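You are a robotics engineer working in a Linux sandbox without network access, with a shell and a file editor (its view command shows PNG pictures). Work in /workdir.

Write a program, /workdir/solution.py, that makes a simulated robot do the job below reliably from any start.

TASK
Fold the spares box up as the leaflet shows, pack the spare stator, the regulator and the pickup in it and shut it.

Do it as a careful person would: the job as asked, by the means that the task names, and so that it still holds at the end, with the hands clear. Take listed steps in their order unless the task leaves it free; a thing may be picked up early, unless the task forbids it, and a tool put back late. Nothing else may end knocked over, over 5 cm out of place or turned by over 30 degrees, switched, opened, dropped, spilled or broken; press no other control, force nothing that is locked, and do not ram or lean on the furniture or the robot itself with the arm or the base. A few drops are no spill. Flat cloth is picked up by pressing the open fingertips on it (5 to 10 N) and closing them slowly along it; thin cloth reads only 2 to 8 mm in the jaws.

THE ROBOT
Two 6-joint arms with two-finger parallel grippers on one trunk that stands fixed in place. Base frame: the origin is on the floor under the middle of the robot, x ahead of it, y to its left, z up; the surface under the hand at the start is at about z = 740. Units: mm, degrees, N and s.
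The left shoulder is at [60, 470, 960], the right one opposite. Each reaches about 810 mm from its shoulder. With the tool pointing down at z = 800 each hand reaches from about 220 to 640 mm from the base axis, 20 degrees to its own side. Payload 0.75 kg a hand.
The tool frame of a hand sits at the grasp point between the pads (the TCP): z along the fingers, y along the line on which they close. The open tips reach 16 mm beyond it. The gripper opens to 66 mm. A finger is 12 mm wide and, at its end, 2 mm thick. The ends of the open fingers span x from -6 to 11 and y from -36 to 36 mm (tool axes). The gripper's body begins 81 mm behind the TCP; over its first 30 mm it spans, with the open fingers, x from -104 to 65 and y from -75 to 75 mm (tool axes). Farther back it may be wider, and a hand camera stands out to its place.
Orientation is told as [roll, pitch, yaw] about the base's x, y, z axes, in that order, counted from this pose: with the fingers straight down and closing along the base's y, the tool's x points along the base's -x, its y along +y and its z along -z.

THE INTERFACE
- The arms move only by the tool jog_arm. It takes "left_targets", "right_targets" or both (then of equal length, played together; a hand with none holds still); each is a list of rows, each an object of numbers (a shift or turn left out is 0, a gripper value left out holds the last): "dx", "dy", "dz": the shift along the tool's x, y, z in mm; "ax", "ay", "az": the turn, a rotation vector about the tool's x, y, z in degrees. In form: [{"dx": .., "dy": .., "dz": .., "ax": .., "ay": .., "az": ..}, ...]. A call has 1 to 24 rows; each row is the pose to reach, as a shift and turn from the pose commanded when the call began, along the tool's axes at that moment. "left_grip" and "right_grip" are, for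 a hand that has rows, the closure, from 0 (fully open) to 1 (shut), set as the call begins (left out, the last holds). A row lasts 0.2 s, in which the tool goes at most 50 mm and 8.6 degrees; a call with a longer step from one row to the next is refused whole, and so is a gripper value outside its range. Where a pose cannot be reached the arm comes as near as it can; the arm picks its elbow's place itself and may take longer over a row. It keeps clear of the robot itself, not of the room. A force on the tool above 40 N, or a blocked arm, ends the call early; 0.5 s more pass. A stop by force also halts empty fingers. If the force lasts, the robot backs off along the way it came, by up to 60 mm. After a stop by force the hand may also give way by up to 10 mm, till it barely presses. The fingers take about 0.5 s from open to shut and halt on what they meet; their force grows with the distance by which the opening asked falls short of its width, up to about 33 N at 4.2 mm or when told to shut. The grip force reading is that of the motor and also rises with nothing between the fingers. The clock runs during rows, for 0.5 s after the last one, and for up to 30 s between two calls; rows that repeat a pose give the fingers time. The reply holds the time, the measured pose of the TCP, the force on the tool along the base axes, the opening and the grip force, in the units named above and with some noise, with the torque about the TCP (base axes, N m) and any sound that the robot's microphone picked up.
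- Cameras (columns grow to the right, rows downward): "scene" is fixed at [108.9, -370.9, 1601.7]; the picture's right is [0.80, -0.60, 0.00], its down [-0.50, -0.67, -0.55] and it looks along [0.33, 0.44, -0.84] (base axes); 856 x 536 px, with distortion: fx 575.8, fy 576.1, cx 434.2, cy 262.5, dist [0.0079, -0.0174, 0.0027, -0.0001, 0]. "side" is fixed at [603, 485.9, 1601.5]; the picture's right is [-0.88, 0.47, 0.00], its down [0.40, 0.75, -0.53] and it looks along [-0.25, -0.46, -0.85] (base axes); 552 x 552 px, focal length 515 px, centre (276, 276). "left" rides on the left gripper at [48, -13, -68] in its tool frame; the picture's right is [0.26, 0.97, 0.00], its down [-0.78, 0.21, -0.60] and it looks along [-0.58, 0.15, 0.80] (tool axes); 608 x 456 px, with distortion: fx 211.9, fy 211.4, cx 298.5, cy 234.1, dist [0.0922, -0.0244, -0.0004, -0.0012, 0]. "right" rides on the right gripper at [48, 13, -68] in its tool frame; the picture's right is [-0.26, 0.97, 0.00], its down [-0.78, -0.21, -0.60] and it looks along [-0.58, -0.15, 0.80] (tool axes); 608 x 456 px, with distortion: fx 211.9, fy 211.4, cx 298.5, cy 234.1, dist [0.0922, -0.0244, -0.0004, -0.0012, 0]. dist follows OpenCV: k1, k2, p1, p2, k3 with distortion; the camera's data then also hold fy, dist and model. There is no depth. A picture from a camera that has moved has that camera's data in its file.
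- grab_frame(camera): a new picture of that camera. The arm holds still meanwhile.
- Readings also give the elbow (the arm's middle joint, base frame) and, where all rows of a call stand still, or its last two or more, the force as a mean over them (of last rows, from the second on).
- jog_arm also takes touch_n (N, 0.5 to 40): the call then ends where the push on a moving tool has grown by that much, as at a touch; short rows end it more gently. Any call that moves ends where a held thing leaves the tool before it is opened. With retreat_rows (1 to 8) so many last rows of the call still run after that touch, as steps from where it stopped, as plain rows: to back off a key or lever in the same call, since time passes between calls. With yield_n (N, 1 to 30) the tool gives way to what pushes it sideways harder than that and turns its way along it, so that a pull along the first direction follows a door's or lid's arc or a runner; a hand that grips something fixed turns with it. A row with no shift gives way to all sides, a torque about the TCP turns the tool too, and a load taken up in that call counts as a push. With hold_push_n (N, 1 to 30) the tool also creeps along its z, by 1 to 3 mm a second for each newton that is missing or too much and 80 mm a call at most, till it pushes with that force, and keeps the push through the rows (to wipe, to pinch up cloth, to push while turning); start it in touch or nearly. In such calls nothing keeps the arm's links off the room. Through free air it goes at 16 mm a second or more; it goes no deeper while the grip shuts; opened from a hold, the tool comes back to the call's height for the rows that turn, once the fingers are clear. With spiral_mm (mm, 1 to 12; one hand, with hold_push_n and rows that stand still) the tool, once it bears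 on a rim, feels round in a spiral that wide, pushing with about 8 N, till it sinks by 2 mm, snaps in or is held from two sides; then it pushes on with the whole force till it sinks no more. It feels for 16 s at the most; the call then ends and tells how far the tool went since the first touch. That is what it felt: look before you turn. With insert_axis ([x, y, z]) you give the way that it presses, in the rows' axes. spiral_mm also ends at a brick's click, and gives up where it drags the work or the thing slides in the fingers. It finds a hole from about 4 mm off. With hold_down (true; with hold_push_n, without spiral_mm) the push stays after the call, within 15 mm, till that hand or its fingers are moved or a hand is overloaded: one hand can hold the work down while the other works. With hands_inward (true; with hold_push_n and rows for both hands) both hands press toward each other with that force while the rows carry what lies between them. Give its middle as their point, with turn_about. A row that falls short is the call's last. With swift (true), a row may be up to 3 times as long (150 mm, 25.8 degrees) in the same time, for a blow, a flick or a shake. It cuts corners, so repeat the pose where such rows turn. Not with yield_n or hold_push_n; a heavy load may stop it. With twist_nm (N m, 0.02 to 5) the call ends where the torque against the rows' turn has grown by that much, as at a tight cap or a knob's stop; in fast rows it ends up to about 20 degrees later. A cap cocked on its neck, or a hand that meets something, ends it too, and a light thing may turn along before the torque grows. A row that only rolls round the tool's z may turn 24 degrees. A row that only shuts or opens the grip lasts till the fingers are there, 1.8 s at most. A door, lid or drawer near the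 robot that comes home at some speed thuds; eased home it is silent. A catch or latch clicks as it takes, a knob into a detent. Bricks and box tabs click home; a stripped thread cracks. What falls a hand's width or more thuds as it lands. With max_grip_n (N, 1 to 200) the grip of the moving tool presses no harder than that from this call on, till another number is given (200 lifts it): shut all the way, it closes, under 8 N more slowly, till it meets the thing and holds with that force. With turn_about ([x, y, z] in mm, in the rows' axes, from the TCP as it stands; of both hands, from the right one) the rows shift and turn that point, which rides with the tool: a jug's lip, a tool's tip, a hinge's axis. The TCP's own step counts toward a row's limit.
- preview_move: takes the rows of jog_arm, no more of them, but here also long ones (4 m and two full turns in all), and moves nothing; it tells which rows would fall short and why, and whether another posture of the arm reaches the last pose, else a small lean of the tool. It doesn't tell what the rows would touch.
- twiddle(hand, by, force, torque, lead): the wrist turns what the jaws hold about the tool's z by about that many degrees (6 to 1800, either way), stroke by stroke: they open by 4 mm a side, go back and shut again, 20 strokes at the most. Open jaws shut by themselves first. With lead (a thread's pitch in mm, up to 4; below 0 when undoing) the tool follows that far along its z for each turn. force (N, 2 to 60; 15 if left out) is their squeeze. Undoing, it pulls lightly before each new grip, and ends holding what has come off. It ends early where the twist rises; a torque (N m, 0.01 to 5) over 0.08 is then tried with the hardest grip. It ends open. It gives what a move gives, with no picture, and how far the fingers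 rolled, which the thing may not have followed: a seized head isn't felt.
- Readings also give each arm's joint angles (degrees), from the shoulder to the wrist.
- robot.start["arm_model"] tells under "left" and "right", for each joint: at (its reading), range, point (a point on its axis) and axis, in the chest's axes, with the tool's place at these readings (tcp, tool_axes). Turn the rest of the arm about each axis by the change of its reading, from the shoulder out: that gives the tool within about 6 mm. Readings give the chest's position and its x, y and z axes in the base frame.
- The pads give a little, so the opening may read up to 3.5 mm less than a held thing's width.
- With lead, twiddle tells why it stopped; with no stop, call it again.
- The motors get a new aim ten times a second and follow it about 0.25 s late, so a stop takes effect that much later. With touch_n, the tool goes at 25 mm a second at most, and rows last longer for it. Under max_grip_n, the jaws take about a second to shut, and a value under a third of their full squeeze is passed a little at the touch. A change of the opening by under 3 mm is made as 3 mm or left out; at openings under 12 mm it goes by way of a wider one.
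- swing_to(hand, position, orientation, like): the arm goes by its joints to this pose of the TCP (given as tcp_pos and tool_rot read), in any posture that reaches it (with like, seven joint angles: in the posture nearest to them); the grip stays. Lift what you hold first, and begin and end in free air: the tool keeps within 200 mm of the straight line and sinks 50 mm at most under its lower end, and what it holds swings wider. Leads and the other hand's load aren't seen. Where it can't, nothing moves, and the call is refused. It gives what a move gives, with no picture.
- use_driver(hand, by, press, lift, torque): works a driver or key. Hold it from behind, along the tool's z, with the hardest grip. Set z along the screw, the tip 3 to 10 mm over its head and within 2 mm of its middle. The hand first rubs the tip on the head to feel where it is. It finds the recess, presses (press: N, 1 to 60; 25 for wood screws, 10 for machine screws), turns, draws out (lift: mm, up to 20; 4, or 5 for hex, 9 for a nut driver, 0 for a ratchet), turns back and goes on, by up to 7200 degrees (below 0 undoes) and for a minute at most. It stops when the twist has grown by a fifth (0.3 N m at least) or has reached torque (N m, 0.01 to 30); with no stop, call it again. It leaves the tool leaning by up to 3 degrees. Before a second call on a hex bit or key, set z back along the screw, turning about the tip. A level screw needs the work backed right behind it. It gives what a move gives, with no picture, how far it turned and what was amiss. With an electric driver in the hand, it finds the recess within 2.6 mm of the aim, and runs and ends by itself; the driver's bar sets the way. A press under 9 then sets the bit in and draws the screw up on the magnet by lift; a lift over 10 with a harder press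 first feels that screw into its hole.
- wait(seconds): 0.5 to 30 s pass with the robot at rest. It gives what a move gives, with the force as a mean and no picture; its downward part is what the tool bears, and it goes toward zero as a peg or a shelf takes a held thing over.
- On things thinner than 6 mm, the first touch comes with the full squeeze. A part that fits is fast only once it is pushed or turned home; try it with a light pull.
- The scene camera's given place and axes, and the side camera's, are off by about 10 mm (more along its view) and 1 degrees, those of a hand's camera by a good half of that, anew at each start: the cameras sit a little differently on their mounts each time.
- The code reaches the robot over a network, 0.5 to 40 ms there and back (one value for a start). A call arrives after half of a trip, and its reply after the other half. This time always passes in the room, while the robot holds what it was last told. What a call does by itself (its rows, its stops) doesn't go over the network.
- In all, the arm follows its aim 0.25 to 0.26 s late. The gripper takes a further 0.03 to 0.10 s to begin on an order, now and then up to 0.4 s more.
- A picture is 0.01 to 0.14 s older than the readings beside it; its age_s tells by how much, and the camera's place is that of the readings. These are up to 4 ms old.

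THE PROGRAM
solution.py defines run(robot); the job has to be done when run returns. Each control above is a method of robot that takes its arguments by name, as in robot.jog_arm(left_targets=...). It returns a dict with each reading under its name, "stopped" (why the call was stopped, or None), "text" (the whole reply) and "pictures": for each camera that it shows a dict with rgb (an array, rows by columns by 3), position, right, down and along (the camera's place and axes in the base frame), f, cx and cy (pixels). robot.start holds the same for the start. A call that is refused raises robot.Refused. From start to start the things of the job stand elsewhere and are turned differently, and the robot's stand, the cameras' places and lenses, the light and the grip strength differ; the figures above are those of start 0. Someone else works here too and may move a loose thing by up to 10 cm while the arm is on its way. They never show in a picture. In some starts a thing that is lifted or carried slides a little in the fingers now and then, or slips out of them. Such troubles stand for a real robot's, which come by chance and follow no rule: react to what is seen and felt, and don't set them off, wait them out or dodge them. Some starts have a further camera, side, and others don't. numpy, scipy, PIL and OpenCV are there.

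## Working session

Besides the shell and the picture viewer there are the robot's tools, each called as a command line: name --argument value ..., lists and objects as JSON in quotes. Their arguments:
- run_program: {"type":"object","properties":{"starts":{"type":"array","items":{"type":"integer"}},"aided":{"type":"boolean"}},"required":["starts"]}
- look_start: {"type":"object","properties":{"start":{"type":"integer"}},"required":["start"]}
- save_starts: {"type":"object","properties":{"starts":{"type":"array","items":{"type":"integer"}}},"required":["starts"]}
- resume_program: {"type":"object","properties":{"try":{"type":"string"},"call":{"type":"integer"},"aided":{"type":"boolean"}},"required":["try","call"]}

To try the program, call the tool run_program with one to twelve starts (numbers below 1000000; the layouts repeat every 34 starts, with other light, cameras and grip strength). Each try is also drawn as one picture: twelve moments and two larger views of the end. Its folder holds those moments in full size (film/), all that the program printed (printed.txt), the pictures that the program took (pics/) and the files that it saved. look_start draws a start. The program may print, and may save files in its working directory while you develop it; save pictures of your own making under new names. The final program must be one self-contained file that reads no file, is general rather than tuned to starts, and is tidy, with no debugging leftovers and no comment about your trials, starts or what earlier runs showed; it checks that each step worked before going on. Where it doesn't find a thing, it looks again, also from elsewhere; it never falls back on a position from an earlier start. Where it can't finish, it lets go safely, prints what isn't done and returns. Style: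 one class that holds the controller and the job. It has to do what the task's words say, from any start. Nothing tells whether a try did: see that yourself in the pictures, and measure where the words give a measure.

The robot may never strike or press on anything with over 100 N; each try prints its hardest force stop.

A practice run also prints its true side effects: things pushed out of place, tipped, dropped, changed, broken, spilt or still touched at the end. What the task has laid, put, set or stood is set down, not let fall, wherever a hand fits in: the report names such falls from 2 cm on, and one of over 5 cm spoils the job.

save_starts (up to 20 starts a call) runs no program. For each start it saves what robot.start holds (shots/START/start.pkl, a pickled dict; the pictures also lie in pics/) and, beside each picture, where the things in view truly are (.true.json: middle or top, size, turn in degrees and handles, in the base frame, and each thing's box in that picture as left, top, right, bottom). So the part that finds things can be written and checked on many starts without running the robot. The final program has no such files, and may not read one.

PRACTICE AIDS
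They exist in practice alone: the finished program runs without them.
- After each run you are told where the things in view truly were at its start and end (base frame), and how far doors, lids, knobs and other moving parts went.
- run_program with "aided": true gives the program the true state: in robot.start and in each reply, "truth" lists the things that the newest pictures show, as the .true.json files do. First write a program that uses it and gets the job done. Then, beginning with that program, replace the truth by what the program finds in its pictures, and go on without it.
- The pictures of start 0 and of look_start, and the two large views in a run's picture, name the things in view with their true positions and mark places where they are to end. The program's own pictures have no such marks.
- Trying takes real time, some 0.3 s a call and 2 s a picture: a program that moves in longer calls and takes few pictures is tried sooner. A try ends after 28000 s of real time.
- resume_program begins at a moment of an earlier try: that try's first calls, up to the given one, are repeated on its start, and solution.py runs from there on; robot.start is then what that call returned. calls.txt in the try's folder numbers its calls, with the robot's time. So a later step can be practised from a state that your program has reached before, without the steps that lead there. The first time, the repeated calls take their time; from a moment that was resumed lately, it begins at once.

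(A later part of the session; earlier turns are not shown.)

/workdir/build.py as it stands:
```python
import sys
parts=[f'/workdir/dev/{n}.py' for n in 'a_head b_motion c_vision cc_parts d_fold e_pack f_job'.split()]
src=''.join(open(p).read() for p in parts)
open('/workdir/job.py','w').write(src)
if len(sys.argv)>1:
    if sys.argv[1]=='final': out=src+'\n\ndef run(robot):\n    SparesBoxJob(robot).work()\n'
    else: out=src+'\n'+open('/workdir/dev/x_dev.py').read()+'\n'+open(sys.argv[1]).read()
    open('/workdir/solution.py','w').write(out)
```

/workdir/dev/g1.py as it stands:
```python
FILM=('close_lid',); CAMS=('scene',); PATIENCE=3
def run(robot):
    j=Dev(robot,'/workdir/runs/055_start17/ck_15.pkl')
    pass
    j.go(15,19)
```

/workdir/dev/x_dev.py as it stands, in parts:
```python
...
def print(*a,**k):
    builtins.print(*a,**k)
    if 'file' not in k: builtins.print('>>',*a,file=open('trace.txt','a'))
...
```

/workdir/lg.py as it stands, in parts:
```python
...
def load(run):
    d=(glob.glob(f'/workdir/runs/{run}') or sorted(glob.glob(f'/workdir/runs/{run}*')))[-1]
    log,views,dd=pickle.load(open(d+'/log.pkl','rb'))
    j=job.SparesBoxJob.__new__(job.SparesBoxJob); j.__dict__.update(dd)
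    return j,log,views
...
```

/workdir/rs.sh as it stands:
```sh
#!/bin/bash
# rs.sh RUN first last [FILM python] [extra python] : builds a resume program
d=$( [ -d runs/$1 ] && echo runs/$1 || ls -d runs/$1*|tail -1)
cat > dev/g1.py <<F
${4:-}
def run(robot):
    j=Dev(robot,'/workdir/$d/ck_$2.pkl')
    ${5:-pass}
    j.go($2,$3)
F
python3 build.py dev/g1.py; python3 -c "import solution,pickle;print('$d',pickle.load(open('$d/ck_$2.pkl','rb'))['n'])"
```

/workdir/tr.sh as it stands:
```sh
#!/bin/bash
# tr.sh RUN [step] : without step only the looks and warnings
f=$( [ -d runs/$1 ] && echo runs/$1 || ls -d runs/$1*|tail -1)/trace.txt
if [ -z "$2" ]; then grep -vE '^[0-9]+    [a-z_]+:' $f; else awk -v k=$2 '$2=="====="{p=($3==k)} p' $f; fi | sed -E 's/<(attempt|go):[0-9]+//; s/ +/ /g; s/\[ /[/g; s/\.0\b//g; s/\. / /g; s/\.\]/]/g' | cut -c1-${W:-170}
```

```bash
cd /workdir && cat > cl.py <<'E'
import pickle,numpy as np,sys,glob
np.set_printoptions(precision=1,suppress=True,linewidth=200)
d=(glob.glob('runs/'+sys.argv[1]) or sorted(glob.glob('runs/'+sys.argv[1]+'*')))[-1]
log,views,dd=pickle.load(open(d+'/log.pkl','rb'))
a,b=int(sys.argv[2]),int(sys.argv[3]); hs=sys.argv[4] if len(sys.argv)>4 else 'lr'
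for n,name,kw,r,c in log:
    if a<=n<=b and name!='grab_frame':
        o=[n,name[:4],{k[0]+k[-4:]:(len(v) if 'targets' in k else np.round(v,2).tolist() if not isinstance(v,str) else v) for k,v in kw.items()}]
        for h in('left','right'):
            if h[0] in hs: o+=[h[0].upper(),np.array(r[h+'_tcp_pos']),np.round(r[h+'_tool_rot']),'F',np.round(r[h+'_contact_force']),r[h+'_width']]+([np.round(r[h+'_joint angles'])] if 'q' in hs else [])
        print(' '.join(' '.join(str(x).split()) for x in o).replace('. ',' ').replace('.]',']').replace('[ ','['))
E
python3 cl.py 057_start1 345 358; python3 cl.py 057_start3 392 400 lq; python3 cl.py 057_start7 310 318 lq; grep -h -m1 "stops so far" runs/057_start1/trace.txt
```

```text
345 jog_ {'lgets': 9} L [355.8 175.7 774.4] [-2 -30 -89] F [0 0 2] 66.0 R [350.1 -292.5 931 ] [-0 -3 85] F [1 0 0] 65.8
346 jog_ {'lgets': 3} L [354.1 177.1 765.6] [-2 -30 -89] F [-0 3 6] 65.8 R [350.1 -292.6 931 ] [-0 -3 85] F [2 1 -1] 65.8
347 jog_ {'lgets': 2} L [353.8 176.6 765.3] [-2 -29 -90] F [2 -4 17] 65.5 R [350 -292.6 931 ] [-0 -3 85] F [2 1 -1] 65.8
348 jog_ {'lgets': 2} L [354 176.5 765.2] [-2 -29 -90] F [2 -3 24] 65.5 R [350 -292.7 931 ] [-0 -3 85] F [2 0 -0] 65.8
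349 jog_ {'rgets': 1, 'rgrip': 0.45} L [353.9 176.6 765.2] [-2 -29 -90] F [1 -3 21] 65.5 R [349.3 -293.4 930.9] [0 -3 85] F [1 0 -1] 35.8
350 jog_ {'rgets': 18} L [353.9 176.5 765.2] [-2 -29 -90] F [1 -1 23] 65.5 R [462.8 -84.9 843.1] [0 -3 97] F [-6 -5 1] 35.8
351 jog_ {'rgets': 1} L [353.9 176.5 765.2] [-2 -29 -90] F [2 -1 22] 65.5 R [462.8 -84.9 841.9] [0 -3 97] F [-5 -5 1] 35.8
354 jog_ {'rgets': 7} L [353.9 176.5 765.2] [-2 -29 -90] F [1 0 22] 65.5 R [469.9 -79.5 798.5] [-0 -4 97] F [-1 0 1] 35.8
355 jog_ {'rgets': 1} L [353.8 176.5 765.2] [-2 -29 -90] F [1 -0 22] 65.5 R [466.8 -82 797.8] [-0 -3 97] F [6 5 -2] 35.8
356 jog_ {'rgets': 1} L [353.8 176.5 765.2] [-2 -29 -90] F [1 -1 22] 65.5 R [465.3 -82.6 794 ] [0 -3 98] F [-1 -1 1] 35.8
357 jog_ {'rgets': 1, 'rgrip': 1.0} L [354.1 176.8 765.4] [-2 -29 -90] F [-0 1 5] 65.8 R [461.2 -83.1 793.3] [1 -3 98] F [-4 -2 5] 2.0
358 jog_ {'rgets': 1, 'rgrip': 0.73} L [354.1 176.7 765.6] [-2 -29 -90] F [0 1 3] 66.0 R [462 -83.1 793.5] [1 -3 98] F [-5 -3 0] 18.0
392 jog_ {'rgets': 3} L [343.9 173.1 760.4] [2 -27 -97] F [-1 1 23] 66.0 [35 29 0 120 56 28 -111]
397 jog_ {'rgets': 17} L [343.9 173.1 760.4] [2 -27 -97] F [-2 2 23] 66.0 [35 29 0 120 56 28 -111]
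398 jog_ {'lgets': 2} L [343.9 173 760.4] [2 -27 -96] F [-2 1 16] 66.0 [36 29 0 119 56 28 -110]
399 jog_ {'lgets': 6} L [375.2 178.8 760.5] [1 -27 -95] F [1 1 4] 66.0 [32 31 0 114 51 30 -107]
400 swin {'hhand': 'right', 'ption': [351.5, -297.6, 932.5], 'otion': [-0.2, -1.5, -2.9], 'llike': [31.2, 0.7, 0.0, 114.4, -1.0, 63.9, 34.5]} L [375.2 178.8 760.6] [1 -27 -95] F [-0 1 2] 66.0 [32 31 0 114 51 30 -107]
310 jog_ {'rgets': 3} L [367.8 169.3 765.3] [0 -29 -90] F [1 -1 18] 65.6 [34 30 0 116 57 29 -106]
315 jog_ {'rgets': 17} L [367.8 169.3 765.3] [0 -29 -90] F [1 -1 17] 65.6 [34 30 0 116 57 29 -106]
316 jog_ {'lgets': 2} L [367.7 169.3 765.6] [0 -29 -90] F [4 -1 12] 65.6 [34 30 0 116 57 29 -107]
317 jog_ {'lgets': 5} L [372.8 169 765.7] [-0 -29 -90] F [1 1 3] 66.0 [33 31 0 115 56 30 -105]
318 swin {'hhand': 'right', 'ption': [350.6, -306.9, 929.3], 'otion': [-3.5, -1.9, -1.4], 'llike': [31.7, 0.9, 0.0, 114.9, -4.4, 64.7, 35.0]} L [372.8 169 765.7] [-0 -29 -89] F [1 -0 2] 66.0 [33 31 0 115 56 30 -105]
357    # ['stops so far: 1, the hardest at 40 N', 'stopped in row 1 (left hand): the force on the tool passed its limit at 40 N (the readings are from after the stop); the commanded pose is now the measured one']
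```

```bash
cd /workdir && for s in 1 11; do echo "-- $s"; W=150 ./tr.sh 057_start$s 5 | grep -E "L (shift|hold)|drag:9[56]|>>|L search" | sed -E 's/<[a-z_]+:[0-9]+//' | head -24; done; grep edge runs/057_start{1,11,9}/trace.txt
```

```text
-- 1
83 L hold:940 2 344 0.72 [405.5 83.4 30.7] [404, 87] 31 
88 drag:960 l tip [-68.6 48.2 5.3] miss [6.2 -1.7 -1.1] F [4 0 9] w 66
89 drag:960 l tip [17 53.3 5.3] miss [-6.9 -3.6 -1 ] F [-8 -1 14] w 66
90 drag:960 l tip [-27.5 33.4 5.3] miss [7.7 4.1 -1 ] F [5 2 9] w 66
91 bear:928 l tip [-1.9 47.2 4.7] miss [-0.1 -0.9 0.6] F [1 -2 9] w 66
95 L shift:1093 FAILED 4 22 0.03 [318.2 37.9 1.8] [346, 33] 26 
95 L search:884 4 512 0.69 [346.9 29.4 25.6] [346, 33] 26 
95 L search:884 4 512 0.69 [347 29.4 25.6] [346, 33] 26 
97 drag:960 l tip [24.4 91.2 4.4] miss [-9.5 -4 0.1] F [-3 -6 10] w 66
98 drag:960 l tip [-16.7 45.4 4.5] miss [-0.4 2.7 -0.1] F [3 6 13] w 66
99 drag:960 l tip [8.5 84.1 4.1] miss [-7.4 -7.7 0.4] F [-0 -7 10] w 66
100 bear:928 l tip [-4.5 64 3.9] miss [0.1 0 0.1] F [1 -3 10] w 66
104 L shift:1093 FAILED 4 36 0.05 [329.6 60.3 -4.4] [354, 78] 22 
104 L search:884 4 490 0.67 [355.6 74.1 21.4] [354, 78] 22 
104 L search:884 4 490 0.67 [355.6 74.1 21.4] [354, 78] 22 
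106 drag:960 l tip [-26.2 31.3 4.3] miss [2.8 1.4 -0.4] F [1 10 18] w 66
107 bear:928 l tip [-5.6 55.9 4.3] miss [0.2 0.2 0 ] F [-4 3 15] w 66
111 L shift:1093 FAILED 4 49 0.07 [323 37.2 -2.3] [345, 53] 16 
111 L search:884 4 445 0.6 [346.4 49.1 15.5] [345, 53] 16 
111 L search:884 4 446 0.61 [346.4 49.1 15.5] [345, 53] 16 
113 drag:960 l tip [-23.1 51.3 4.3] miss [2.3 -0.7 -0 ] F [5 -3 9] w 66
114 bear:928 l tip [-13.9 49.5 4.2] miss [-0.2 -0.2 0.2] F [2 -3 8] w 66
118 L shift:1093 FAILED 4 53 0.08 [322.8 42.4 -2.1] [328, 48] 14 
118 L search:884 4 432 0.61 [329 44.3 13.5] [328, 48] 14 
-- 11
82 L hold:940 2 292 0.73 [291.4 105.4 24.5] [296, 103] 24 
87 drag:960 l tip [30.9 -25.5 2.7] miss [-2.4 -1.9 0.2] F [-4 10 20] w 66
88 bear:928 l tip [-1.3 47.2 2.8] miss [0 0.2 -0.2] F [1 -6 8] w 66
92 L shift:1093 FAILED 4 46 0.05 [331 47.8 -0.4] [348, 63] 23 
92 L search:884 4 552 0.73 [344.2 65.8 23.7] [348, 63] 23 
92 L search:884 4 556 0.74 [344.2 65.9 23.7] [348, 63] 23 
94 drag:960 l tip [-9.8 14 3.1] miss [-5 -0.4 -0.3] F [3 7 15] w 65.8
95 drag:960 l tip [-8.5 27.5 3.7] miss [-1.2 0.1 -0.9] F [7 -0 6] w 66
96 drag:960 l tip [4.8 40.2 2.9] miss [-3.8 -4.9 -0.1] F [-3 -3 11] w 66
97 bear:928 l tip [1.1 34.9 2.8] miss [-1.7 -1.7 0.1] F [-0 -2 8] w 66
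101 L shift:1093 FAILED 4 39 0.04 [325.7 43.8 -5.1] [339, 32] 19 
101 L search:884 4 567 0.73 [336 34.8 19.4] [339, 32] 19 
101 L search:884 4 566 0.73 [336.1 34.8 19.4] [339, 32] 19 
103 drag:960 l tip [34.4 59.6 2.8] miss [-14.3 -4.7 -0 ] F [-3 -5 10] w 66
104 drag:960 l tip [-8.1 25.2 3.1] miss [-3.9 -1.1 -0.5] F [2 8 17] w 65.8
105 drag:960 l tip [18 57.5 2.9] miss [-6.9 -7.8 -0.2] F [-1 -5 9] w 66
106 bear:928 l tip [9.1 43.3 2.8] miss [0.1 0.3 0.1] F [1 -5 8] w 66
110 L shift:1093 FAILED 4 43 0.05 [326 57.5 -5.8] [336, 42] 18 
110 L search:884 4 534 0.73 [332.8 45 18.2] [336, 42] 18 
110 L search:884 4 534 0.73 [332.8 45.1 18.2] [336, 42] 18 
112 drag:960 l tip [46.9 43.3 2.9] miss [-11.6 -3.3 -0.1] F [-6 8 15] w 65.3
113 drag:960 l tip [0.7 33.5 3.4] miss [4 2.6 -0.6] F [4 3 10] w 66
114 drag:960 l tip [53.6 74.6 3.2] miss [-15.3 -13 -0.4] F [-1 -4 7] w 66
115 bear:928 l tip [23.7 51.2 2.7] miss [0.1 -0.5 0.5] F [0 -4 6] w 66
runs/057_start1/trace.txt:41 edge 238.0 vacant 397 [ 300. -410.] [ 600. -250.]
runs/057_start1/trace.txt:496 L tow:1113<fold_lid_edge:1504  2 219 0.58 [383.5  26.8  -0.4] [382.0, 30.0] 0.0 
runs/057_start1/trace.txt:497    tow:1114<fold_lid_edge:1504 r tip [ -1.1 -73.1  33.1] miss [1.1 0.  0.9] F [1. 0. 2.] w 36.5
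runs/057_start1/trace.txt:499    tow:1119<fold_lid_edge:1504 r tip [  0.2 -72.6  34.4] miss [-0.2 -0.4 -0.4] F [ 3.  4. -2.] w 8.5
runs/057_start1/trace.txt:505 L tow:1123<fold_lid_edge:1504  4 441 0.57 [340.4 -76.3  -0.4] [341.0, -74.0] 0.0 
runs/057_start1/trace.txt:510 L hold:940<fold_lid_edge:1505  2 208 0.55 [340.6 -76.1  -0.4] [341.0, -74.0] 0.0 
runs/057_start1/trace.txt:532 L fold_flap:1440<fold_lid_edge:1511  4 393 0.53 [340.4 -75.2  -0.8] [340.0, -72.0] 0.0 flap=15/15
runs/057_start1/trace.txt:547 L fold_flap:1444<fold_lid_edge:1511  4 379 0.51 [340.4 -76.1  -0.7] [340.0, -72.0] 0.0 flap=78/79
runs/057_start1/trace.txt:553 L hold:940<fold_lid_edge:1505  2 189 0.51 [340.5 -75.7  -0.9] [340.0, -72.0] 0.0 
runs/057_start1/trace.txt:576 L fold_flap:1440<fold_lid_edge:1508  4 428 0.56 [340.6 -77.7  -0.4] [340.0, -74.0] 0.0 wing+=13/15
runs/057_start1/trace.txt:590 L fold_flap:1444<fold_lid_edge:1508  4 394 0.51 [341.9 -79.9   0. ] [342.0, -76.0] 1.0 wing+=87/88
runs/057_start1/trace.txt:597 L tow:1113<fold_lid_edge:1504  2 181 0.5 [342.2 -80.8   0.4] [342.0, -78.0] 1.0 
runs/057_start1/trace.txt:598    tow:1114<fold_lid_edge:1504 r tip [ -0.2 -73.6  34.6] miss [ 0.2  0.6 -0.6] F [0. 1. 2.] w 36.0
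runs/057_start1/trace.txt:600    tow:1119<fold_lid_edge:1504 r tip [ -2.2 -69.7  34.2] miss [ 2.2 -3.3 -0.2] F [-4. -3.  3.] w 8.5
runs/057_start1/trace.txt:608 L tow:1123<fold_lid_edge:1504  4 356 0.54 [394.  -75.2   3.6] [394.0, -71.0] 4.0 
runs/057_start1/trace.txt:613 L hold:940<fold_lid_edge:1505  2 247 0.65 [394.  -74.8   3.7] [394.0, -71.0] 4.0 
runs/057_start1/trace.txt:635 L fold_flap:1440<fold_lid_edge:1508  4 371 0.55 [393.7 -76.9   2.6] [393.0, -72.0] 3.0 wing-=16/18
runs/057_start1/trace.txt:648 L fold_flap:1444<fold_lid_edge:1508  4 398 0.54 [393.8 -77.1   2.5] [393.0, -72.0] 3.0 wing-=87/86
runs/057_start11/trace.txt:41 edge 202.0 vacant 344 [ 300. -400.] [ 600. -250.]
runs/057_start11/trace.txt:542 L tow:1113<fold_lid_edge:1504  2 213 0.59 [392.5  19.    1.8] [396.0, 13.0] 1.0 
runs/057_start11/trace.txt:543    tow:1114<fold_lid_edge:1504 r tip [  0.7 -73.8  34.4] miss [-0.8  0.9 -0.4] F [1. 1. 1.] w 36.2
runs/057_start11/trace.txt:545    tow:1119<fold_lid_edge:1504 r tip [  0.2 -72.   33.1] miss [-0.3 -0.9  0.9] F [ 2.  3. -2.] w 8.4
runs/057_start11/trace.txt:551 L tow:1123<fold_lid_edge:1504  4 589 0.81 [339.1 -76.6  -0.1] [342.0, -82.0] -1.0 
runs/057_start11/trace.txt:556 L hold:940<fold_lid_edge:1505  2 276 0.75 [339.5 -76.8   0.1] [342.0, -82.0] -1.0 
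runs/057_start11/trace.txt:577 L fold_flap:1440<fold_lid_edge:1511  4 545 0.79 [338.4 -76.1  -0.6] [341.0, -81.0] -1.0 flap=1/1
runs/057_start11/trace.txt:594 L fold_flap:1440<fold_lid_edge:1511  4 563 0.79 [338.3 -76.   -0.6] [341.0, -81.0] -1.0 flap=15/15
runs/057_start11/trace.txt:611 L fold_flap:1444<fold_lid_edge:1511  4 538 0.73 [338.4 -76.3  -0.6] [341.0, -81.0] -1.0 flap=79/79
runs/057_start11/trace.txt:617 L hold:940<fold_lid_edge:1505  2 276 0.75 [338.8 -76.8  -0.4] [341.0, -81.0] -1.0 
runs/057_start11/trace.txt:637 L fold_flap:1440<fold_lid_edge:1508  4 547 0.77 [338.5 -77.   -0.6] [341.0, -81.0] -1.0 wing+=17/19
runs/057_start11/trace.txt:654 L fold_flap:1444<fold_lid_edge:1508  4 513 0.76 [338.8 -77.   -0.5] [341.0, -81.0] -1.0 wing+=88/88
runs/057_start11/trace.txt:661 L tow:1113<fold_lid_edge:1504  2 211 0.66 [339.5 -78.2  -0.4] [342.0, -83.0] -1.0 
runs/057_start11/trace.txt:662    tow:1114<fold_lid_edge:1504 r tip [  1.  -72.7  34.9] miss [-1.1 -0.2 -0.9] F [ 0. -0.  2.] w 36.0
runs/057_start11/trace.txt:664    tow:1119<fold_lid_edge:1504 r tip [ -3.9 -71.4  34.5] miss [ 3.8 -1.5 -0.5] F [-4. -3.  3.] w 8.4
runs/057_start11/trace.txt:671 L tow:1123<fold_lid_edge:1504  4 495 0.76 [392.6 -75.9   3.2] [395.0, -81.0] 3.0 
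runs/057_start11/trace.txt:676 L hold:940<fold_lid_edge:1505  2 244 0.68 [393.1 -76.1   3.4] [395.0, -81.0] 3.0 
runs/057_start11/trace.txt:697 L fold_flap:1440<fold_lid_edge:1508  4 509 0.74 [392.9 -76.    2.5] [395.0, -81.0] 2.0 wing-=15/15
runs/057_start11/trace.txt:710 L fold_flap:1444<fold_lid_edge:1508  4 495 0.71 [392.8 -76.1   2.4] [395.0, -81.0] 2.0 wing-=88/87
runs/057_start9/trace.txt:41 edge 236.0 vacant 416 [ 300. -410.] [ 600. -250.]
runs/057_start9/trace.txt:614 L tow:1113<fold_lid_edge:1504  2 232 0.67 [381.1  15.8  -5.4] [378.0, 19.0] -5.0 
runs/057_start9/trace.txt:615    tow:1114<fold_lid_edge:1504 r tip [ -0.2 -72.8  31.9] miss [ 0.1 -0.2  2.1] F [ 0. -2.  1.] w 36.6
runs/057_start9/trace.txt:617    tow:1119<fold_lid_edge:1504 r tip [ -0.2 -72.   32.1] miss [ 0.1 -1.   1.9] F [ 3.  4. -2.] w 8.5
runs/057_start9/trace.txt:623 L tow:1123<fold_lid_edge:1504  4 527 0.7 [339.2 -76.7   0.1] [338.0, -74.0] 1.0 
runs/057_start9/trace.txt:628 L hold:940<fold_lid_edge:1505  2 208 0.54 [339.6 -76.7   0. ] [338.0, -74.0] 1.0 
runs/057_start9/trace.txt:650 L fold_flap:1440<fold_lid_edge:1511  4 497 0.68 [339.6 -74.9  -0.2] [339.0, -72.0] 0.0 flap=16/16
runs/057_start9/trace.txt:666 L fold_flap:1444<fold_lid_edge:1511  4 519 0.7 [339.7 -75.6  -0.1] [339.0, -72.0] 0.0 flap=78/78
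runs/057_start9/trace.txt:672 L hold:940<fold_lid_edge:1505  2 219 0.57 [340.1 -75.2  -0.3] [339.0, -72.0] 0.0 
runs/057_start9/trace.txt:695 L fold_flap:1440<fold_lid_edge:1508  4 536 0.72 [339.9 -75.   -0.1] [339.0, -71.0] 1.0 wing+=16/18
runs/057_start9/trace.txt:712 L fold_flap:1444<fold_lid_edge:1508  4 520 0.69 [342.1 -78.6   0.7] [341.0, -75.0] 1.0 wing+=89/89
runs/057_start9/trace.txt:719 L tow:1113<fold_lid_edge:1504  2 196 0.6 [342.8 -79.4   1. ] [342.0, -77.0] 1.0 
runs/057_start9/trace.txt:720    tow:1114<fold_lid_edge:1504 r tip [  0.  -73.8  34.8] miss [-0.1  0.8 -0.8] F [-0.  0.  2.] w 35.5
runs/057_start9/trace.txt:722    tow:1119<fold_lid_edge:1504 r tip [ -3.4 -70.9  34. ] miss [ 3.4 -2.1 -0. ] F [-4. -2.  3.] w 8.5
runs/057_start9/trace.txt:729 L tow:1123<fold_lid_edge:1504  4 399 0.72 [394.  -75.4   3.4] [392.0, -72.0] 4.0 
runs/057_start9/trace.txt:734 L hold:940<fold_lid_edge:1505  2 290 0.78 [393.9 -75.7   3.4] [392.0, -72.0] 4.0 
runs/057_start9/trace.txt:757 L fold_flap:1440<fold_lid_edge:1508  4 480 0.74 [393.5 -74.8   2.8] [392.0, -70.0] 4.0 wing-=1/3
runs/057_start9/trace.txt:773 L fold_flap:1440<fold_lid_edge:1508  4 488 0.72 [392.5 -76.5   2.2] [391.0, -72.0] 3.0 wing-=16/19
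runs/057_start9/trace.txt:790 L fold_flap:1444<fold_lid_edge:1508  4 508 0.75 [390.8 -79.7   1.9] [389.0, -75.0] 3.0 wing-=86/86
```

```bash
cd /workdir && W=130 ./tr.sh 057_start9 15 | grep -E "L fold_back|start_flap:99[158]|touch_down:918<start|raise_back|>>|#" | sed -E 's/<[a-z_]+:[0-9]+//' | head -44
```

```text
809 touch_down:918 l tip [-1.2 246.1 10.5] miss [1.1 -0.3 0.1] F [-2 4 6] w 65.9
810 start_flap:991 l tip [-1.4 239.6 11 ] miss [1.3 1.1 -0.3] F [-3 13 7] w 65.9
811 start_flap:995 l tip [-1.1 239.6 11 ] miss [1 1.1 -0.3] F [-3 14 5] w 65.9
813 start_flap:998 l tip [-1.5 172.5 131.7] miss [1.4 -0.6 3.8] F [-1 7 4] w 65.9
819 L fold_back:1528 4 552 0.72 [392 -79.2 2.2] [391, -75] 3 back=1/0 lid=18/19
824 raise_back:1184 l tip [-2.5 108.2 115.7] miss [2.4 0.1 5.3] F [-2 3 1] w 0
825 raise_back:1185 l tip [0.5 138 6.2] miss [-0.6 -0.4 3.1] F [0 0 2] w 0
826 raise_back:1188 l tip [19.5 116.5 16.3] miss [-19.6 -37.9 27.9] F [-6 27 0] w 0
827 raise_back:1190 l tip [1.3 201.4 54.7] miss [-1.4 0.2 4 ] F [3 -2 -2] w 0
833 L fold_back:1533 4 467 0.74 [401.3 -87.8 -3.3] [400, -84] -3 back=3/4 lid=44/43
838 raise_back:1184 l tip [-0.8 109.4 119.9] miss [0.7 -1.1 1.1] F [-3 4 1] w 0
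839 raise_back:1185 l tip [2.7 139.2 9.4] miss [-2.8 -1.6 -0.1] F [1 -0 1] w 0
840 raise_back:1188 l tip [18.3 116.8 20.3] miss [-18.4 -38.1 23.9] F [-8 21 -3] w 0
841 raise_back:1190 l tip [1.1 201.8 61.3] miss [-1.2 -0.3 -2.6] F [4 -2 -2] w 0
847 L fold_back:1533 4 456 0.69 [408.4 -96.9 -8.6] [407, -93] -8 back=6/7 lid=45/44
852 raise_back:1184 l tip [-3.5 106.8 125.5] miss [3.4 1.5 -4.5] F [-3 4 1] w 0
853 raise_back:1185 l tip [3.2 140 15.4] miss [-3.3 -2.4 -6.1] F [0 0 1] w 0
854 raise_back:1188 l tip [28.1 113.4 50.4] miss [-28.2 -34.8 -6.3] F [-6 18 7] w 0
855 raise_back:1190 l tip [1.5 203.3 63.5] miss [-1.6 -1.8 -4.8] F [3 -2 -2] w 0
861 L fold_back:1533 4 434 0.66 [408.3 -99 -9.2] [407, -95] -8 back=8/9 lid=45/44
866 raise_back:1184 l tip [-3.1 106.6 122.8] miss [3 1.7 -1.8] F [-4 3 0] w 0
867 raise_back:1185 l tip [1.2 138.3 11.8] miss [-1.3 -0.8 -2.5] F [1 -0 2] w 0
868 raise_back:1188 l tip [4.3 81.3 52.2] miss [-4.4 -2.6 -8.1] F [-6 8 7] w 0
869 raise_back:1190 l tip [2.3 203.6 59.5] miss [-2.4 -2 -0.8] F [4 -2 -3] w 0
875 L fold_back:1533 4 598 0.77 [410.5 -103 -10.8] [409, -99] -10 back=35/36 lid=44/44
>> Trying to raise the back wall: the back wall stays flat.
897 # ["right hand out of reach, approached as far as the arm can: row 1 (row 1: the arm can't take that pose from this posture; s
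>> Trying to raise the back wall: a pose was out of reach.
```

```bash
cd /workdir && W=150 ./tr.sh 057_start0 | sed -n 3,22p; W=130 ./tr.sh 057_start0 11 | awk '/LETGO/{exit} {print}' | grep -vE "touch_down|bear" | sed -E 's/<[a-z_]+:[0-9]+//' | tail -32
```

```text
25 mount True [-0.9 -1.3 3.4 -0.1 0 0.2]
30 L calibrate:1426 4 711 0.92 [368 77.1 12.1] [370, 78] 12 
30 ===== 1 find the parts () 42.2 24:16
40 S pickup 0.92 [545 -206] err -1,-1,0 tilt 0 | stator 0.86 [426 -230] err 0,2,1 tilt 0 | regulator 0.64 [299 -239] err -3,-1,-2 tilt 0
48 S pickup 0.93 [546 -204] err 0,1,-2 tilt 0 | stator 0.86 [426 -230] err 0,2,1 tilt 0 | regulator 0.64 [299 -239] err -3,-1,-2 tilt 0
49 edge 202 vacant 416 [300 -410] [600 -250]
49 ===== 2 move the regulator out of the way ('regulator',) 100.7 25:31
49 ===== 3 move the stator out of the way ('stator',) 100.7 25:31
55 P stator 0.78 [424 -232] err -2,0,-1 tilt 0
>> Trying to move the stator out of the way: the jaws missed the stator.
61 LETGO None
70 L search:884<relocate:907 4 710 0.91 [368.2 77 12 ] [370, 78] 12 
70 L search:884<relocate:907 4 710 0.91 [368.3 77 12 ] [370, 78] 12 
70 ===== 4 move the pickup out of the way ('pickup',) 125.6 25:49
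74 P pickup 0.85 [545 -204] err -1,1,-2 tilt 0
84 ===== 5 raise the far side ('+',) 148.5 26:01
92 L hold:940<bring_near:1101 2 354 0.85 [368.2 77.2 12 ] [370, 78] 12 
102 L shift:1093<bring_near:1102 4 609 0.77 [334.9 39 6.7] [337, 40] 7 
111 L shift:1093<bring_near:1102 4 718 0.87 [343.2 61 4.2] [346, 63] 4 
120 L shift:1093<bring_near:1102 4 557 0.69 [320.2 28.7 1.1] [323, 31] 1 
345 ===== 11 roll the front wall over and lock it () 506.7 32:14
352 L hold:940 2 332 0.8 [378.2 23.3 -3.7] [380, 24] -4 
361 L start_flap:985 2 67 0.5 [378 23 -3.8] [379, 24] -4 
364 start_flap:991 r tip [-0.8 -149.3 5.9] miss [0.7 -1.4 -0.5] F [-2 -16 9] w 66
365 start_flap:995 r tip [-0.8 -149.1 6 ] miss [0.7 -1.6 -0.6] F [-2 -14 3] w 66
367 start_flap:998 r tip [-10.1 -97 89.6] miss [10 -4.3 7.3] F [-2 -7 3] w 66
368 start_flap:1000 r tip [-0.3 -154.5 98.2] miss [0.2 -1.2 -0.2] F [3 3 -1] w 65.9
372 L fold_front:1485 4 518 0.67 [377.4 24.3 -4 ] [379, 25] -4 front=18/18 top=-1/-0
377 roll_front:1134 r tip [0.3 -193.4 17.3] miss [-0.4 1.3 0.1] F [-2 -2 2] w 0
378 roll_front:1135 r tip [-2.6 -173.7 18.1] miss [2.5 -2.4 -0.7] F [-1 -5 2] w 0
379 roll_front:1138 r tip [-3.4 -76.6 82.5] miss [3.2 -2.4 -0.5] F [-3 -5 2] w 0
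380 roll_front:1140 r tip [-3 -88.9 71.3] miss [2.9 -5.4 -2.2] F [0 -0 1] w 39.9
381 arc:1144 r tip [-4.2 -69.4 65 ] miss [4.1 -2.2 -0.2] F [-3 -9 3] w 39.5
382 arc:1144 r tip [-3.7 -63 56.1] miss [3.6 -2.5 -2.5] F [-3 -3 6] w 40.4
383 arc:1144 r tip [-3 -61.2 39 ] miss [2.9 -5.3 -5.7] F [-1 -1 10] w 40.4
384 arc:1144 r tip [0.1 -72.9 63.4] miss [-0.2 -0.1 -0.9] F [2 2 -1] w 39.9
385 arc:1144 r tip [0.3 -70 51.9] miss [-0.4 1.5 1.7] F [-1 -3 4] w 40
386 arc:1144 r tip [0.5 -65.3 42.1] miss [-0.6 -4.1 -8.8] F [-2 -2 13] w 40.6
387 arc:1144 r tip [0.1 -74.9 63.7] miss [-0.3 -1 -1.2] F [2 2 -1] w 40
388 arc:1144 r tip [0.3 -73.4 52.2] miss [-0.4 1.9 1.4] F [-2 -3 4] w 40
389 arc:1144 r tip [0.8 -68.1 43.3] miss [-0.9 -4.3 -10 ] F [-3 -6 18] w 40.3
390 arc:1144 r tip [0.3 -79.1 64.6] miss [-0.4 0.1 -2.1] F [3 2 -1] w 40
391 arc:1144 r tip [0.2 -65 51.7] miss [-0.3 1.4 1.9] F [-2 -3 4] w 40
392 arc:1144 r tip [0.7 -61.3 38.7] miss [-0.8 -3.1 -5.4] F [-2 -1 10] w 40.6
393 arc:1144 r tip [0.4 -69.9 64 ] miss [-0.5 -1 -1.5] F [2 4 -0] w 39.9
>> Trying to roll the front wall over and lock it: the inner wall doesn't pass the ears.
```

```bash
cd /workdir && for s in 1 2 3 5 7 9 11; do echo "-- $s"; W=130 ./tr.sh 057_start$s 11 | grep -E "arc:|roll_front:11[56]" | sed -E 's/<[a-z_]+:[0-9]+//; s/ w .*//' | tail -n +1 | head -8; done
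```

```text
-- 1
469 arc:1144 r tip [-3.1 -70.4 64.1] miss [3.1 -1.2 0.7] F [-4 -9 3]
470 arc:1144 r tip [-2.6 -64.8 53.1] miss [2.6 -0.7 0.5] F [-5 -6 6]
471 arc:1144 r tip [-1.1 -62.7 45.4] miss [1.1 -3.7 -12.1] F [-6 -7 21]
472 arc:1144 r tip [1.1 -73.1 64 ] miss [-1.1 0.2 -1.5] F [3 3 -0]
473 arc:1144 r tip [0.6 -68.2 54.2] miss [-0.6 -0.3 -0.6] F [-2 -4 4]
474 arc:1144 r tip [0.9 -66.1 36.1] miss [-0.9 -3.3 -2.8] F [1 2 6]
475 arc:1144 r tip [0.9 -70.5 24.9] miss [-0.9 1.8 1.2] F [1 4 7]
476 roll_front:1158 r tip [2.3 -67.8 20.9] miss [-2.3 -4.2 -5 ] F [-2 -3 5]
-- 2
484 arc:1144 r tip [-3.3 -68.2 64.7] miss [3.3 -3.4 0.2] F [-4 -8 3]
485 arc:1144 r tip [-3 -62.5 54.5] miss [2.9 -3 -0.9] F [-5 -4 5]
486 arc:1144 r tip [-2.4 -62.3 36.3] miss [2.3 -4.1 -2.9] F [1 3 7]
487 arc:1144 r tip [-2 -68.5 24.5] miss [2 -0.2 1.5] F [-0 3 6]
488 roll_front:1158 r tip [0.6 -66.7 20.5] miss [-0.7 -5.2 -4.5] F [-2 -2 4]
-- 3
479 arc:1144 r tip [-5.8 -69.2 63.8] miss [5.8 -2.4 1 ] F [-5 -9 2]
480 arc:1144 r tip [-5.5 -63.4 54 ] miss [5.4 -2.2 -0.3] F [-4 -3 6]
481 arc:1144 r tip [-5 -62.9 33.9] miss [4.9 -3.4 -0.6] F [-2 1 6]
482 arc:1144 r tip [-5 -67.6 25.6] miss [5 -1.2 0.5] F [-2 2 9]
483 roll_front:1158 r tip [-1.1 -68.1 20 ] miss [1 -3.8 -4 ] F [-4 -2 5]
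-- 5
396 arc:1144 r tip [-3.1 -69.5 65.4] miss [3 -2.2 -0.6] F [-4 -8 2]
397 arc:1144 r tip [-2.6 -63.2 55.5] miss [2.6 -2.3 -1.9] F [-3 -3 6]
398 arc:1144 r tip [-2.8 -64.1 34.8] miss [2.8 -2.4 -1.5] F [-1 1 7]
399 arc:1144 r tip [-2.5 -68.4 26.8] miss [2.4 -0.3 -0.7] F [-0 4 8]
400 roll_front:1158 r tip [0.6 -67.2 21 ] miss [-0.7 -4.7 -5 ] F [-2 -1 6]
-- 7
398 arc:1144 r tip [-3.3 -69.9 65.7] miss [3.2 -1.6 -0.8] F [-3 -9 4]
399 arc:1144 r tip [-2.9 -63.8 54.9] miss [2.8 -1.7 -1.3] F [-3 -3 6]
400 arc:1144 r tip [-2.8 -63.5 35.3] miss [2.8 -2.8 -2 ] F [0 2 7]
401 arc:1144 r tip [-2.7 -68.8 26.2] miss [2.7 0.2 -0.1] F [2 5 7]
402 roll_front:1158 r tip [-0 -68.4 21.1] miss [-0 -3.5 -5.1] F [-2 -2 6]
-- 9
590 arc:1144 r tip [-5 -70.5 65.2] miss [4.9 -1.1 -0.3] F [-3 -8 3]
591 arc:1144 r tip [-4.3 -63.6 53.6] miss [4.2 -1.9 0.1] F [-4 -4 5]
592 arc:1144 r tip [-4.3 -64.4 34.3] miss [4.3 -2 -0.9] F [-1 0 8]
593 arc:1144 r tip [-4.1 -68.9 25.6] miss [4 0.1 0.5] F [-1 2 8]
594 roll_front:1158 r tip [0.6 -68.5 21.3] miss [-0.6 -3.5 -5.3] F [-1 -1 5]
-- 11
518 arc:1144 r tip [-5.5 -69.1 64.7] miss [5.4 -2.4 0.2] F [-4 -7 2]
519 arc:1144 r tip [-4.9 -63.3 53.6] miss [4.8 -2.2 0 ] F [-5 -3 5]
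520 arc:1144 r tip [-2.6 -63.1 36.6] miss [2.5 -3.3 -3.3] F [-0 0 5]
521 arc:1144 r tip [-2.5 -70.9 22.9] miss [2.4 2.3 3.2] F [-0 4 5]
522 roll_front:1158 r tip [0.3 -68.4 18.3] miss [-0.4 -3.5 -2.4] F [-3 -1 4]
```

```bash
cd /workdir && for s in 0 1 2 3 5 7 9 11; do echo -n "$s: "; grep -E "L turn_in" runs/057_start$s/trace.txt | grep -oE "front ear.=[-0-9/]+ side.=[-0-9/]+" | tr '\n' ' '; grep -E "L fold_front" runs/057_start$s/trace.txt | head -1 | sed -E 's/ +/ /g' | cut -d' ' -f7-; done; ./rs.sh 057_start0 11 11 "FILM=('arc','roll_front'); CAMS=('left','scene'); PATIENCE=0"
```

```text
0: front ear+=88/86 side+=86/86 front ear-=93/86 side-=86/86 [377.4 24.3 -4. ] [379.0, 25.0] -4.0 front=18/18 top=-1/-0
1: front ear+=87/86 side+=85/86 front ear-=86/86 side-=85/86 [382.2 25.2 -0.8] [381.0, 28.0] 0.0 front=17/17 top=1/5
2: front ear+=88/86 side+=86/86 front ear-=86/86 side-=86/86 [388.7 19.9 -3.7] [388.0, 18.0] -4.0 front=19/17 top=1/6
3: front ear+=86/86 side+=86/86 front ear-=87/87 side-=88/88 [391.4 24.7 0.2] [388.0, 26.0] 0.0 front=16/14 top=4/8
5: front ear+=90/86 side+=88/88 front ear-=62/86 side-=92/90 front ear-=83/90 side-=88/88 [378.3 20.3 -1.5] [374.0, 23.0] -1.0 front=17/14 top=1/10
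7: front ear+=87/86 side+=87/86 front ear-=87/86 side-=85/86 [385.3 22.6 -4.2] [384.0, 16.0] -5.0 front=16/16 top=4/7
9: front ear+=88/87 side+=86/86 front ear-=86/87 side-=89/90 [379.9 14.9 -5.4] [377.0, 19.0] -5.0 front=14/12 top=5/11
11: front ear+=79/86 side+=87/86 front ear-=87/86 side-=85/85 [390.6 18.6 1.4] [394.0, 13.0] 1.0 front=19/17 top=2/7
runs/057_start0 345
```

resume_program --try "057_start0" --call 345 --aided true

```text
start 0: the program ran to its end; ended at 600 s after 78 calls; force stops 0; side effects: kit box is still touched; picture: runs/058_start0/film.png
truly, at the start (base frame, mm): spares box middle [370.0, 78.0, 741.0], turned 12.0 degrees; spare stator middle [426.0, -232.0, 753.0], turned 127.0 degrees; spares box inside top [370.0, 80.0, 743.0], turned 12.0 degrees; regulator middle [302.0, -238.0, 751.0], turned -168.0 degrees; pickup middle [546.0, -205.0, 750.0], turned -178.0 degrees; spares box left side middle [251.0, 53.0, 741.0], turned to 0.0 degrees (shut 90.0, open 0.0); spares box left back ear middle [230.0, 152.0, 741.0], turned to 0.0 degrees (shut 90.0, open 0.0); spares box inner wall middle [404.0, -78.0, 741.0], turned to -0.0 degrees (shut 90.0, open 0.0); spares box left front ear middle [273.0, -47.0, 741.0], turned to -0.0 degrees (shut 90.0, open 0.0); spares box back wall middle [349.0, 178.0, 741.0], turned to -0.0 degrees (shut 90.0, open 0.0); spares box front wall middle [392.0, -22.0, 741.0], turned to -0.0 degrees (shut 90.0, open 0.0); spares box wall top middle [398.0, -50.0, 741.0], turned to -0.0 degrees (shut 90.0, open 0.0); spares box left lid wing middle [219.0, 253.0, 741.0], turned to 0.0 degrees (shut 90.0, open 0.0); spares box right side middle [490.0, 104.0, 741.0], turned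 to 0.0 degrees (shut 90.0, open 0.0); spares box lid middle [329.0, 273.0, 741.0], turned to 0.0 degrees (shut 90.0, open 0.0); spares box right back ear middle [468.0, 204.0, 741.0], turned to 0.0 degrees (shut 90.0, open 0.0)
truly, at the end (base frame, mm): spares box middle [382.0, 20.0, 741.0], turned -4.0 degrees; spare stator middle [431.0, -213.0, 753.0], turned 127.0 degrees; spares box inside top [382.0, 21.0, 743.0], turned -4.0 degrees; regulator middle [302.0, -238.0, 751.0], turned -168.0 degrees; pickup middle [572.0, -263.0, 750.0], turned 180.0 degrees; spares box back wall middle [390.0, 122.0, 742.0], turned to 0.3 degrees (shut 90.0, open 0.0); spares box inner wall middle [376.0, -65.0, 797.0], turned to 70.9 degrees (shut 90.0, open 0.0); spares box wall top middle [374.0, -88.0, 785.0], turned to 38.3 degrees (shut 90.0, open 0.0); spares box right back ear middle [457.0, 88.0, 769.0], turned to 88.3 degrees (shut 90.0, open 0.0); spares box left back ear middle [318.0, 98.0, 769.0], turned to 88.7 degrees (shut 90.0, open 0.0); spares box front wall middle [376.0, -73.0, 762.0], turned to 51.7 degrees (shut 90.0, open 0.0); spares box right front ear middle [446.0, -61.0, 769.0], turned to 85.7 degrees (shut 90.0, open 0.0); spares box left front ear middle [308.0, -50.0, 769.0], turned to 86.2 degrees (shut 90.0, open 0.0); spares box right side middle [480.0, 13.0, 767.0], turned to 85.8 degrees (shut 90.0, open 0.0); spares box left side middle [284.0, 27.0, 767.0], turned to 85.6 degrees (shut 90.0, open 0.0); spares box lid middle [397.0, 218.0, 742.0], turned to -0.3 degrees (shut 90.0, open 0.0)
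truly, parts that move: spares box left side turns from 90 (shut) to 0 (open) degrees: 0 at the start, 0 to 160 on the way, 85.6 at the end; spares box left back ear turns from 90 (shut) to 0 (open) degrees: 0 at the start, -74.3 to 163.5 on the way, 88.7 at the end; spares box inner wall turns from 90 (shut) to 0 (open) degrees: -0 at the start, -0 to 119.7 on the way, 70.9 at the end; spares box left front ear turns from 90 (shut) to 0 (open) degrees: -0 at the start, -74.4 to 162.8 on the way, 86.2 at the end; spares box back wall turns from 90 (shut) to 0 (open) degrees: -0 at the start, -4 to 1.2 on the way, 0.3 at the end; spares box front wall turns from 90 (shut) to 0 (open) degrees: -0 at the start, -4.5 to 91.8 on the way, 51.7 at the end; spares box wall top turns from 90 (shut) to 0 (open) degrees: -0 at the start, -0.6 to 72.9 on the way, 38.3 at the end; spares box left lid wing turns from 90 (shut) to 0 (open) degrees: 0 at the start, 0 to 1 on the way, 1 at the end
Trying to roll the front wall over and lock it: the tabs haven't clicked.
GAVE UP 11 enough 423
```

```bash
cd /workdir && W=130 ./tr.sh 058 11 | grep -vE "touch_down|bear" | sed -E 's/<[a-z_]+:[0-9]+//' | tail -n +8 | cut -c1-110; python3 - <<'E'
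import pickle
log,views,dd=pickle.load(open('/workdir/runs/058_start0/log.pkl','rb'))
print([(v[0],v[1]['camera']) for v in views if v[1]['camera']=='left'])
E
```

```text
372 L fold_front:1487 4 526 0.68 [379.9 21.1 -3.8] [381, 22] -4 front=18/19 top=1/0
377 roll_front:1134 r tip [0.7 -192.7 18.6] miss [-0.8 1.2 0.8] F [-2 -2 2] w 0
379 T [381, 22, 741] -4 0 side-=86 side+=86 front ear-=86 front ear+=85 back ear-=89 back ear+=88 front=19
380 roll_front:1135 r tip [-2.6 -176.1 19 ] miss [2.5 0.6 0.3] F [-5 -9 4] w 0
382 T [382, 22, 741] -4 0 
383 roll_front:1138 r tip [-1.9 -77.4 82.7] miss [1.7 -1.6 -0.7] F [-2 -4 1] w 0
385 T [382, 22, 741] -4 0 front ear-=89 front ear+=89 front=87 top=6 inner=5
386 roll_front:1140 r tip [-2.3 -90.2 70.8] miss [2.2 -4.1 -1.7] F [2 -1 2] w 39.9
388 T [382, 22, 741] -4 0 front=90
389 arc:1144 r tip [-2.1 -71.5 64.5] miss [2 -0.1 0.3] F [-3 -9 2] w 39.4
391 T [382, 22, 741] -4 0 front ear-=110 front ear+=108 front=92 top=33 inner=12
392 arc:1144 r tip [-1.4 -65.5 54.9] miss [1.3 -0.1 -1.3] F [-3 -3 6] w 40.2
394 T [382, 22, 741] -4 0 front ear-=102 front ear+=102 top=61
395 arc:1144 r tip [-0.5 -64.8 35.7] miss [0.3 -1.6 -2.4] F [-2 0 9] w 40.4
397 T [382, 22, 741] -4 0 front ear-=94 front ear+=94 inner=58
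398 arc:1144 r tip [0.2 -71.1 23.6] miss [-0.3 2.4 2.5] F [-0 3 6] w 40.6
400 T [382, 22, 741] -4 0 side-=87 side+=87 front ear-=89 front ear+=89 front=88 top=71 inner=74
401 roll_front:1158 r tip [1.4 -70.3 19.4] miss [-1.5 -1.7 -3.4] F [-2 -2 4] w 40.3
403 T [382, 22, 741] -4 0 top=73 inner=81
405 lock_front:1166 r tip [0.6 -72 18.6] miss [-0.7 2 -0.6] F [4 4 0] w 9.4
406 lock_front:1166 r tip [0.7 -70.6 18.6] miss [-0.8 0.6 -0.6] F [4 6 -0] w 13.1
407 lock_front:1166 r tip [0.5 -73.3 17.4] miss [-0.6 3.3 0.6] F [-4 -6 4] w 8.2
408 lock_front:1166 r tip [0.4 -73.8 16.9] miss [-0.6 3.7 1.1] F [-5 -8 4] w 8.7
409 lock_front:1166 r tip [0.4 -72.5 17.5] miss [-0.5 2.5 0.5] F [2 4 -1] w 9.2
410 lock_front:1166 r tip [0.5 -73.8 16.4] miss [-0.6 3.8 1.6] F [-4 -8 2] w 8.7
411 lock_front:1166 r tip [0.6 -72.9 17.1] miss [-0.7 2.9 0.9] F [3 4 1] w 9.1
412 lock_front:1166 r tip [0.4 -74.1 16.2] miss [-0.5 4.1 1.8] F [-5 -9 2] w 8.7
413 lock_front:1166 r tip [0.4 -73 16.6] miss [-0.5 3 1.4] F [3 4 -0] w 9.1
414 lock_front:1166 r tip [0.6 -73.8 16.1] miss [-0.8 3.8 2 ] F [-5 -8 4] w 8.7
415 lock_front:1166 r tip [0.5 -71.5 16.6] miss [-0.6 1.5 1.4] F [4 7 -2] w 13.1
415 ! lock_front:1166 ['right'] {'hands': 10}
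416 lock_front:1166 r tip [0.3 -74.3 16.2] miss [-0.5 4.3 1.8] F [-5 -11 3] w 9
417 lock_front:1166 r tip [0.6 -71.9 16.4] miss [-0.7 1.9 1.6] F [4 6 -1] w 12.9
417 ! lock_front:1166 ['right'] {'hands': 9}
418 lock_front:1166 r tip [0.7 -74.8 16.2] miss [-0.8 4.8 1.8] F [-6 -10 4] w 9
419 lock_front:1166 r tip [0.5 -71.9 16.2] miss [-0.6 1.9 1.8] F [4 7 -3] w 13.3
419 ! lock_front:1166 ['right'] {'hands': 9}
420 lock_front:1166 r tip [-0.1 -75.6 16.1] miss [-0.1 5.6 1.9] F [-6 -12 4] w 9
421 lock_front:1167 r tip [0.2 -75 15.2] miss [-0.3 4 2.9] F [3 3 -2] w 8.1
>> Trying to roll the front wall over and lock it: the tabs haven't clicked.
423 LETGO None
>> GAVE UP 11 enough 423
[(351, 'left'), (360, 'left'), (369, 'left'), (378, 'left'), (381, 'left'), (384, 'left'), (387, 'left'), (390, 'left'), (393, 'left'), (396, 'left'), (399, 'left'), (402, 'left')]
```

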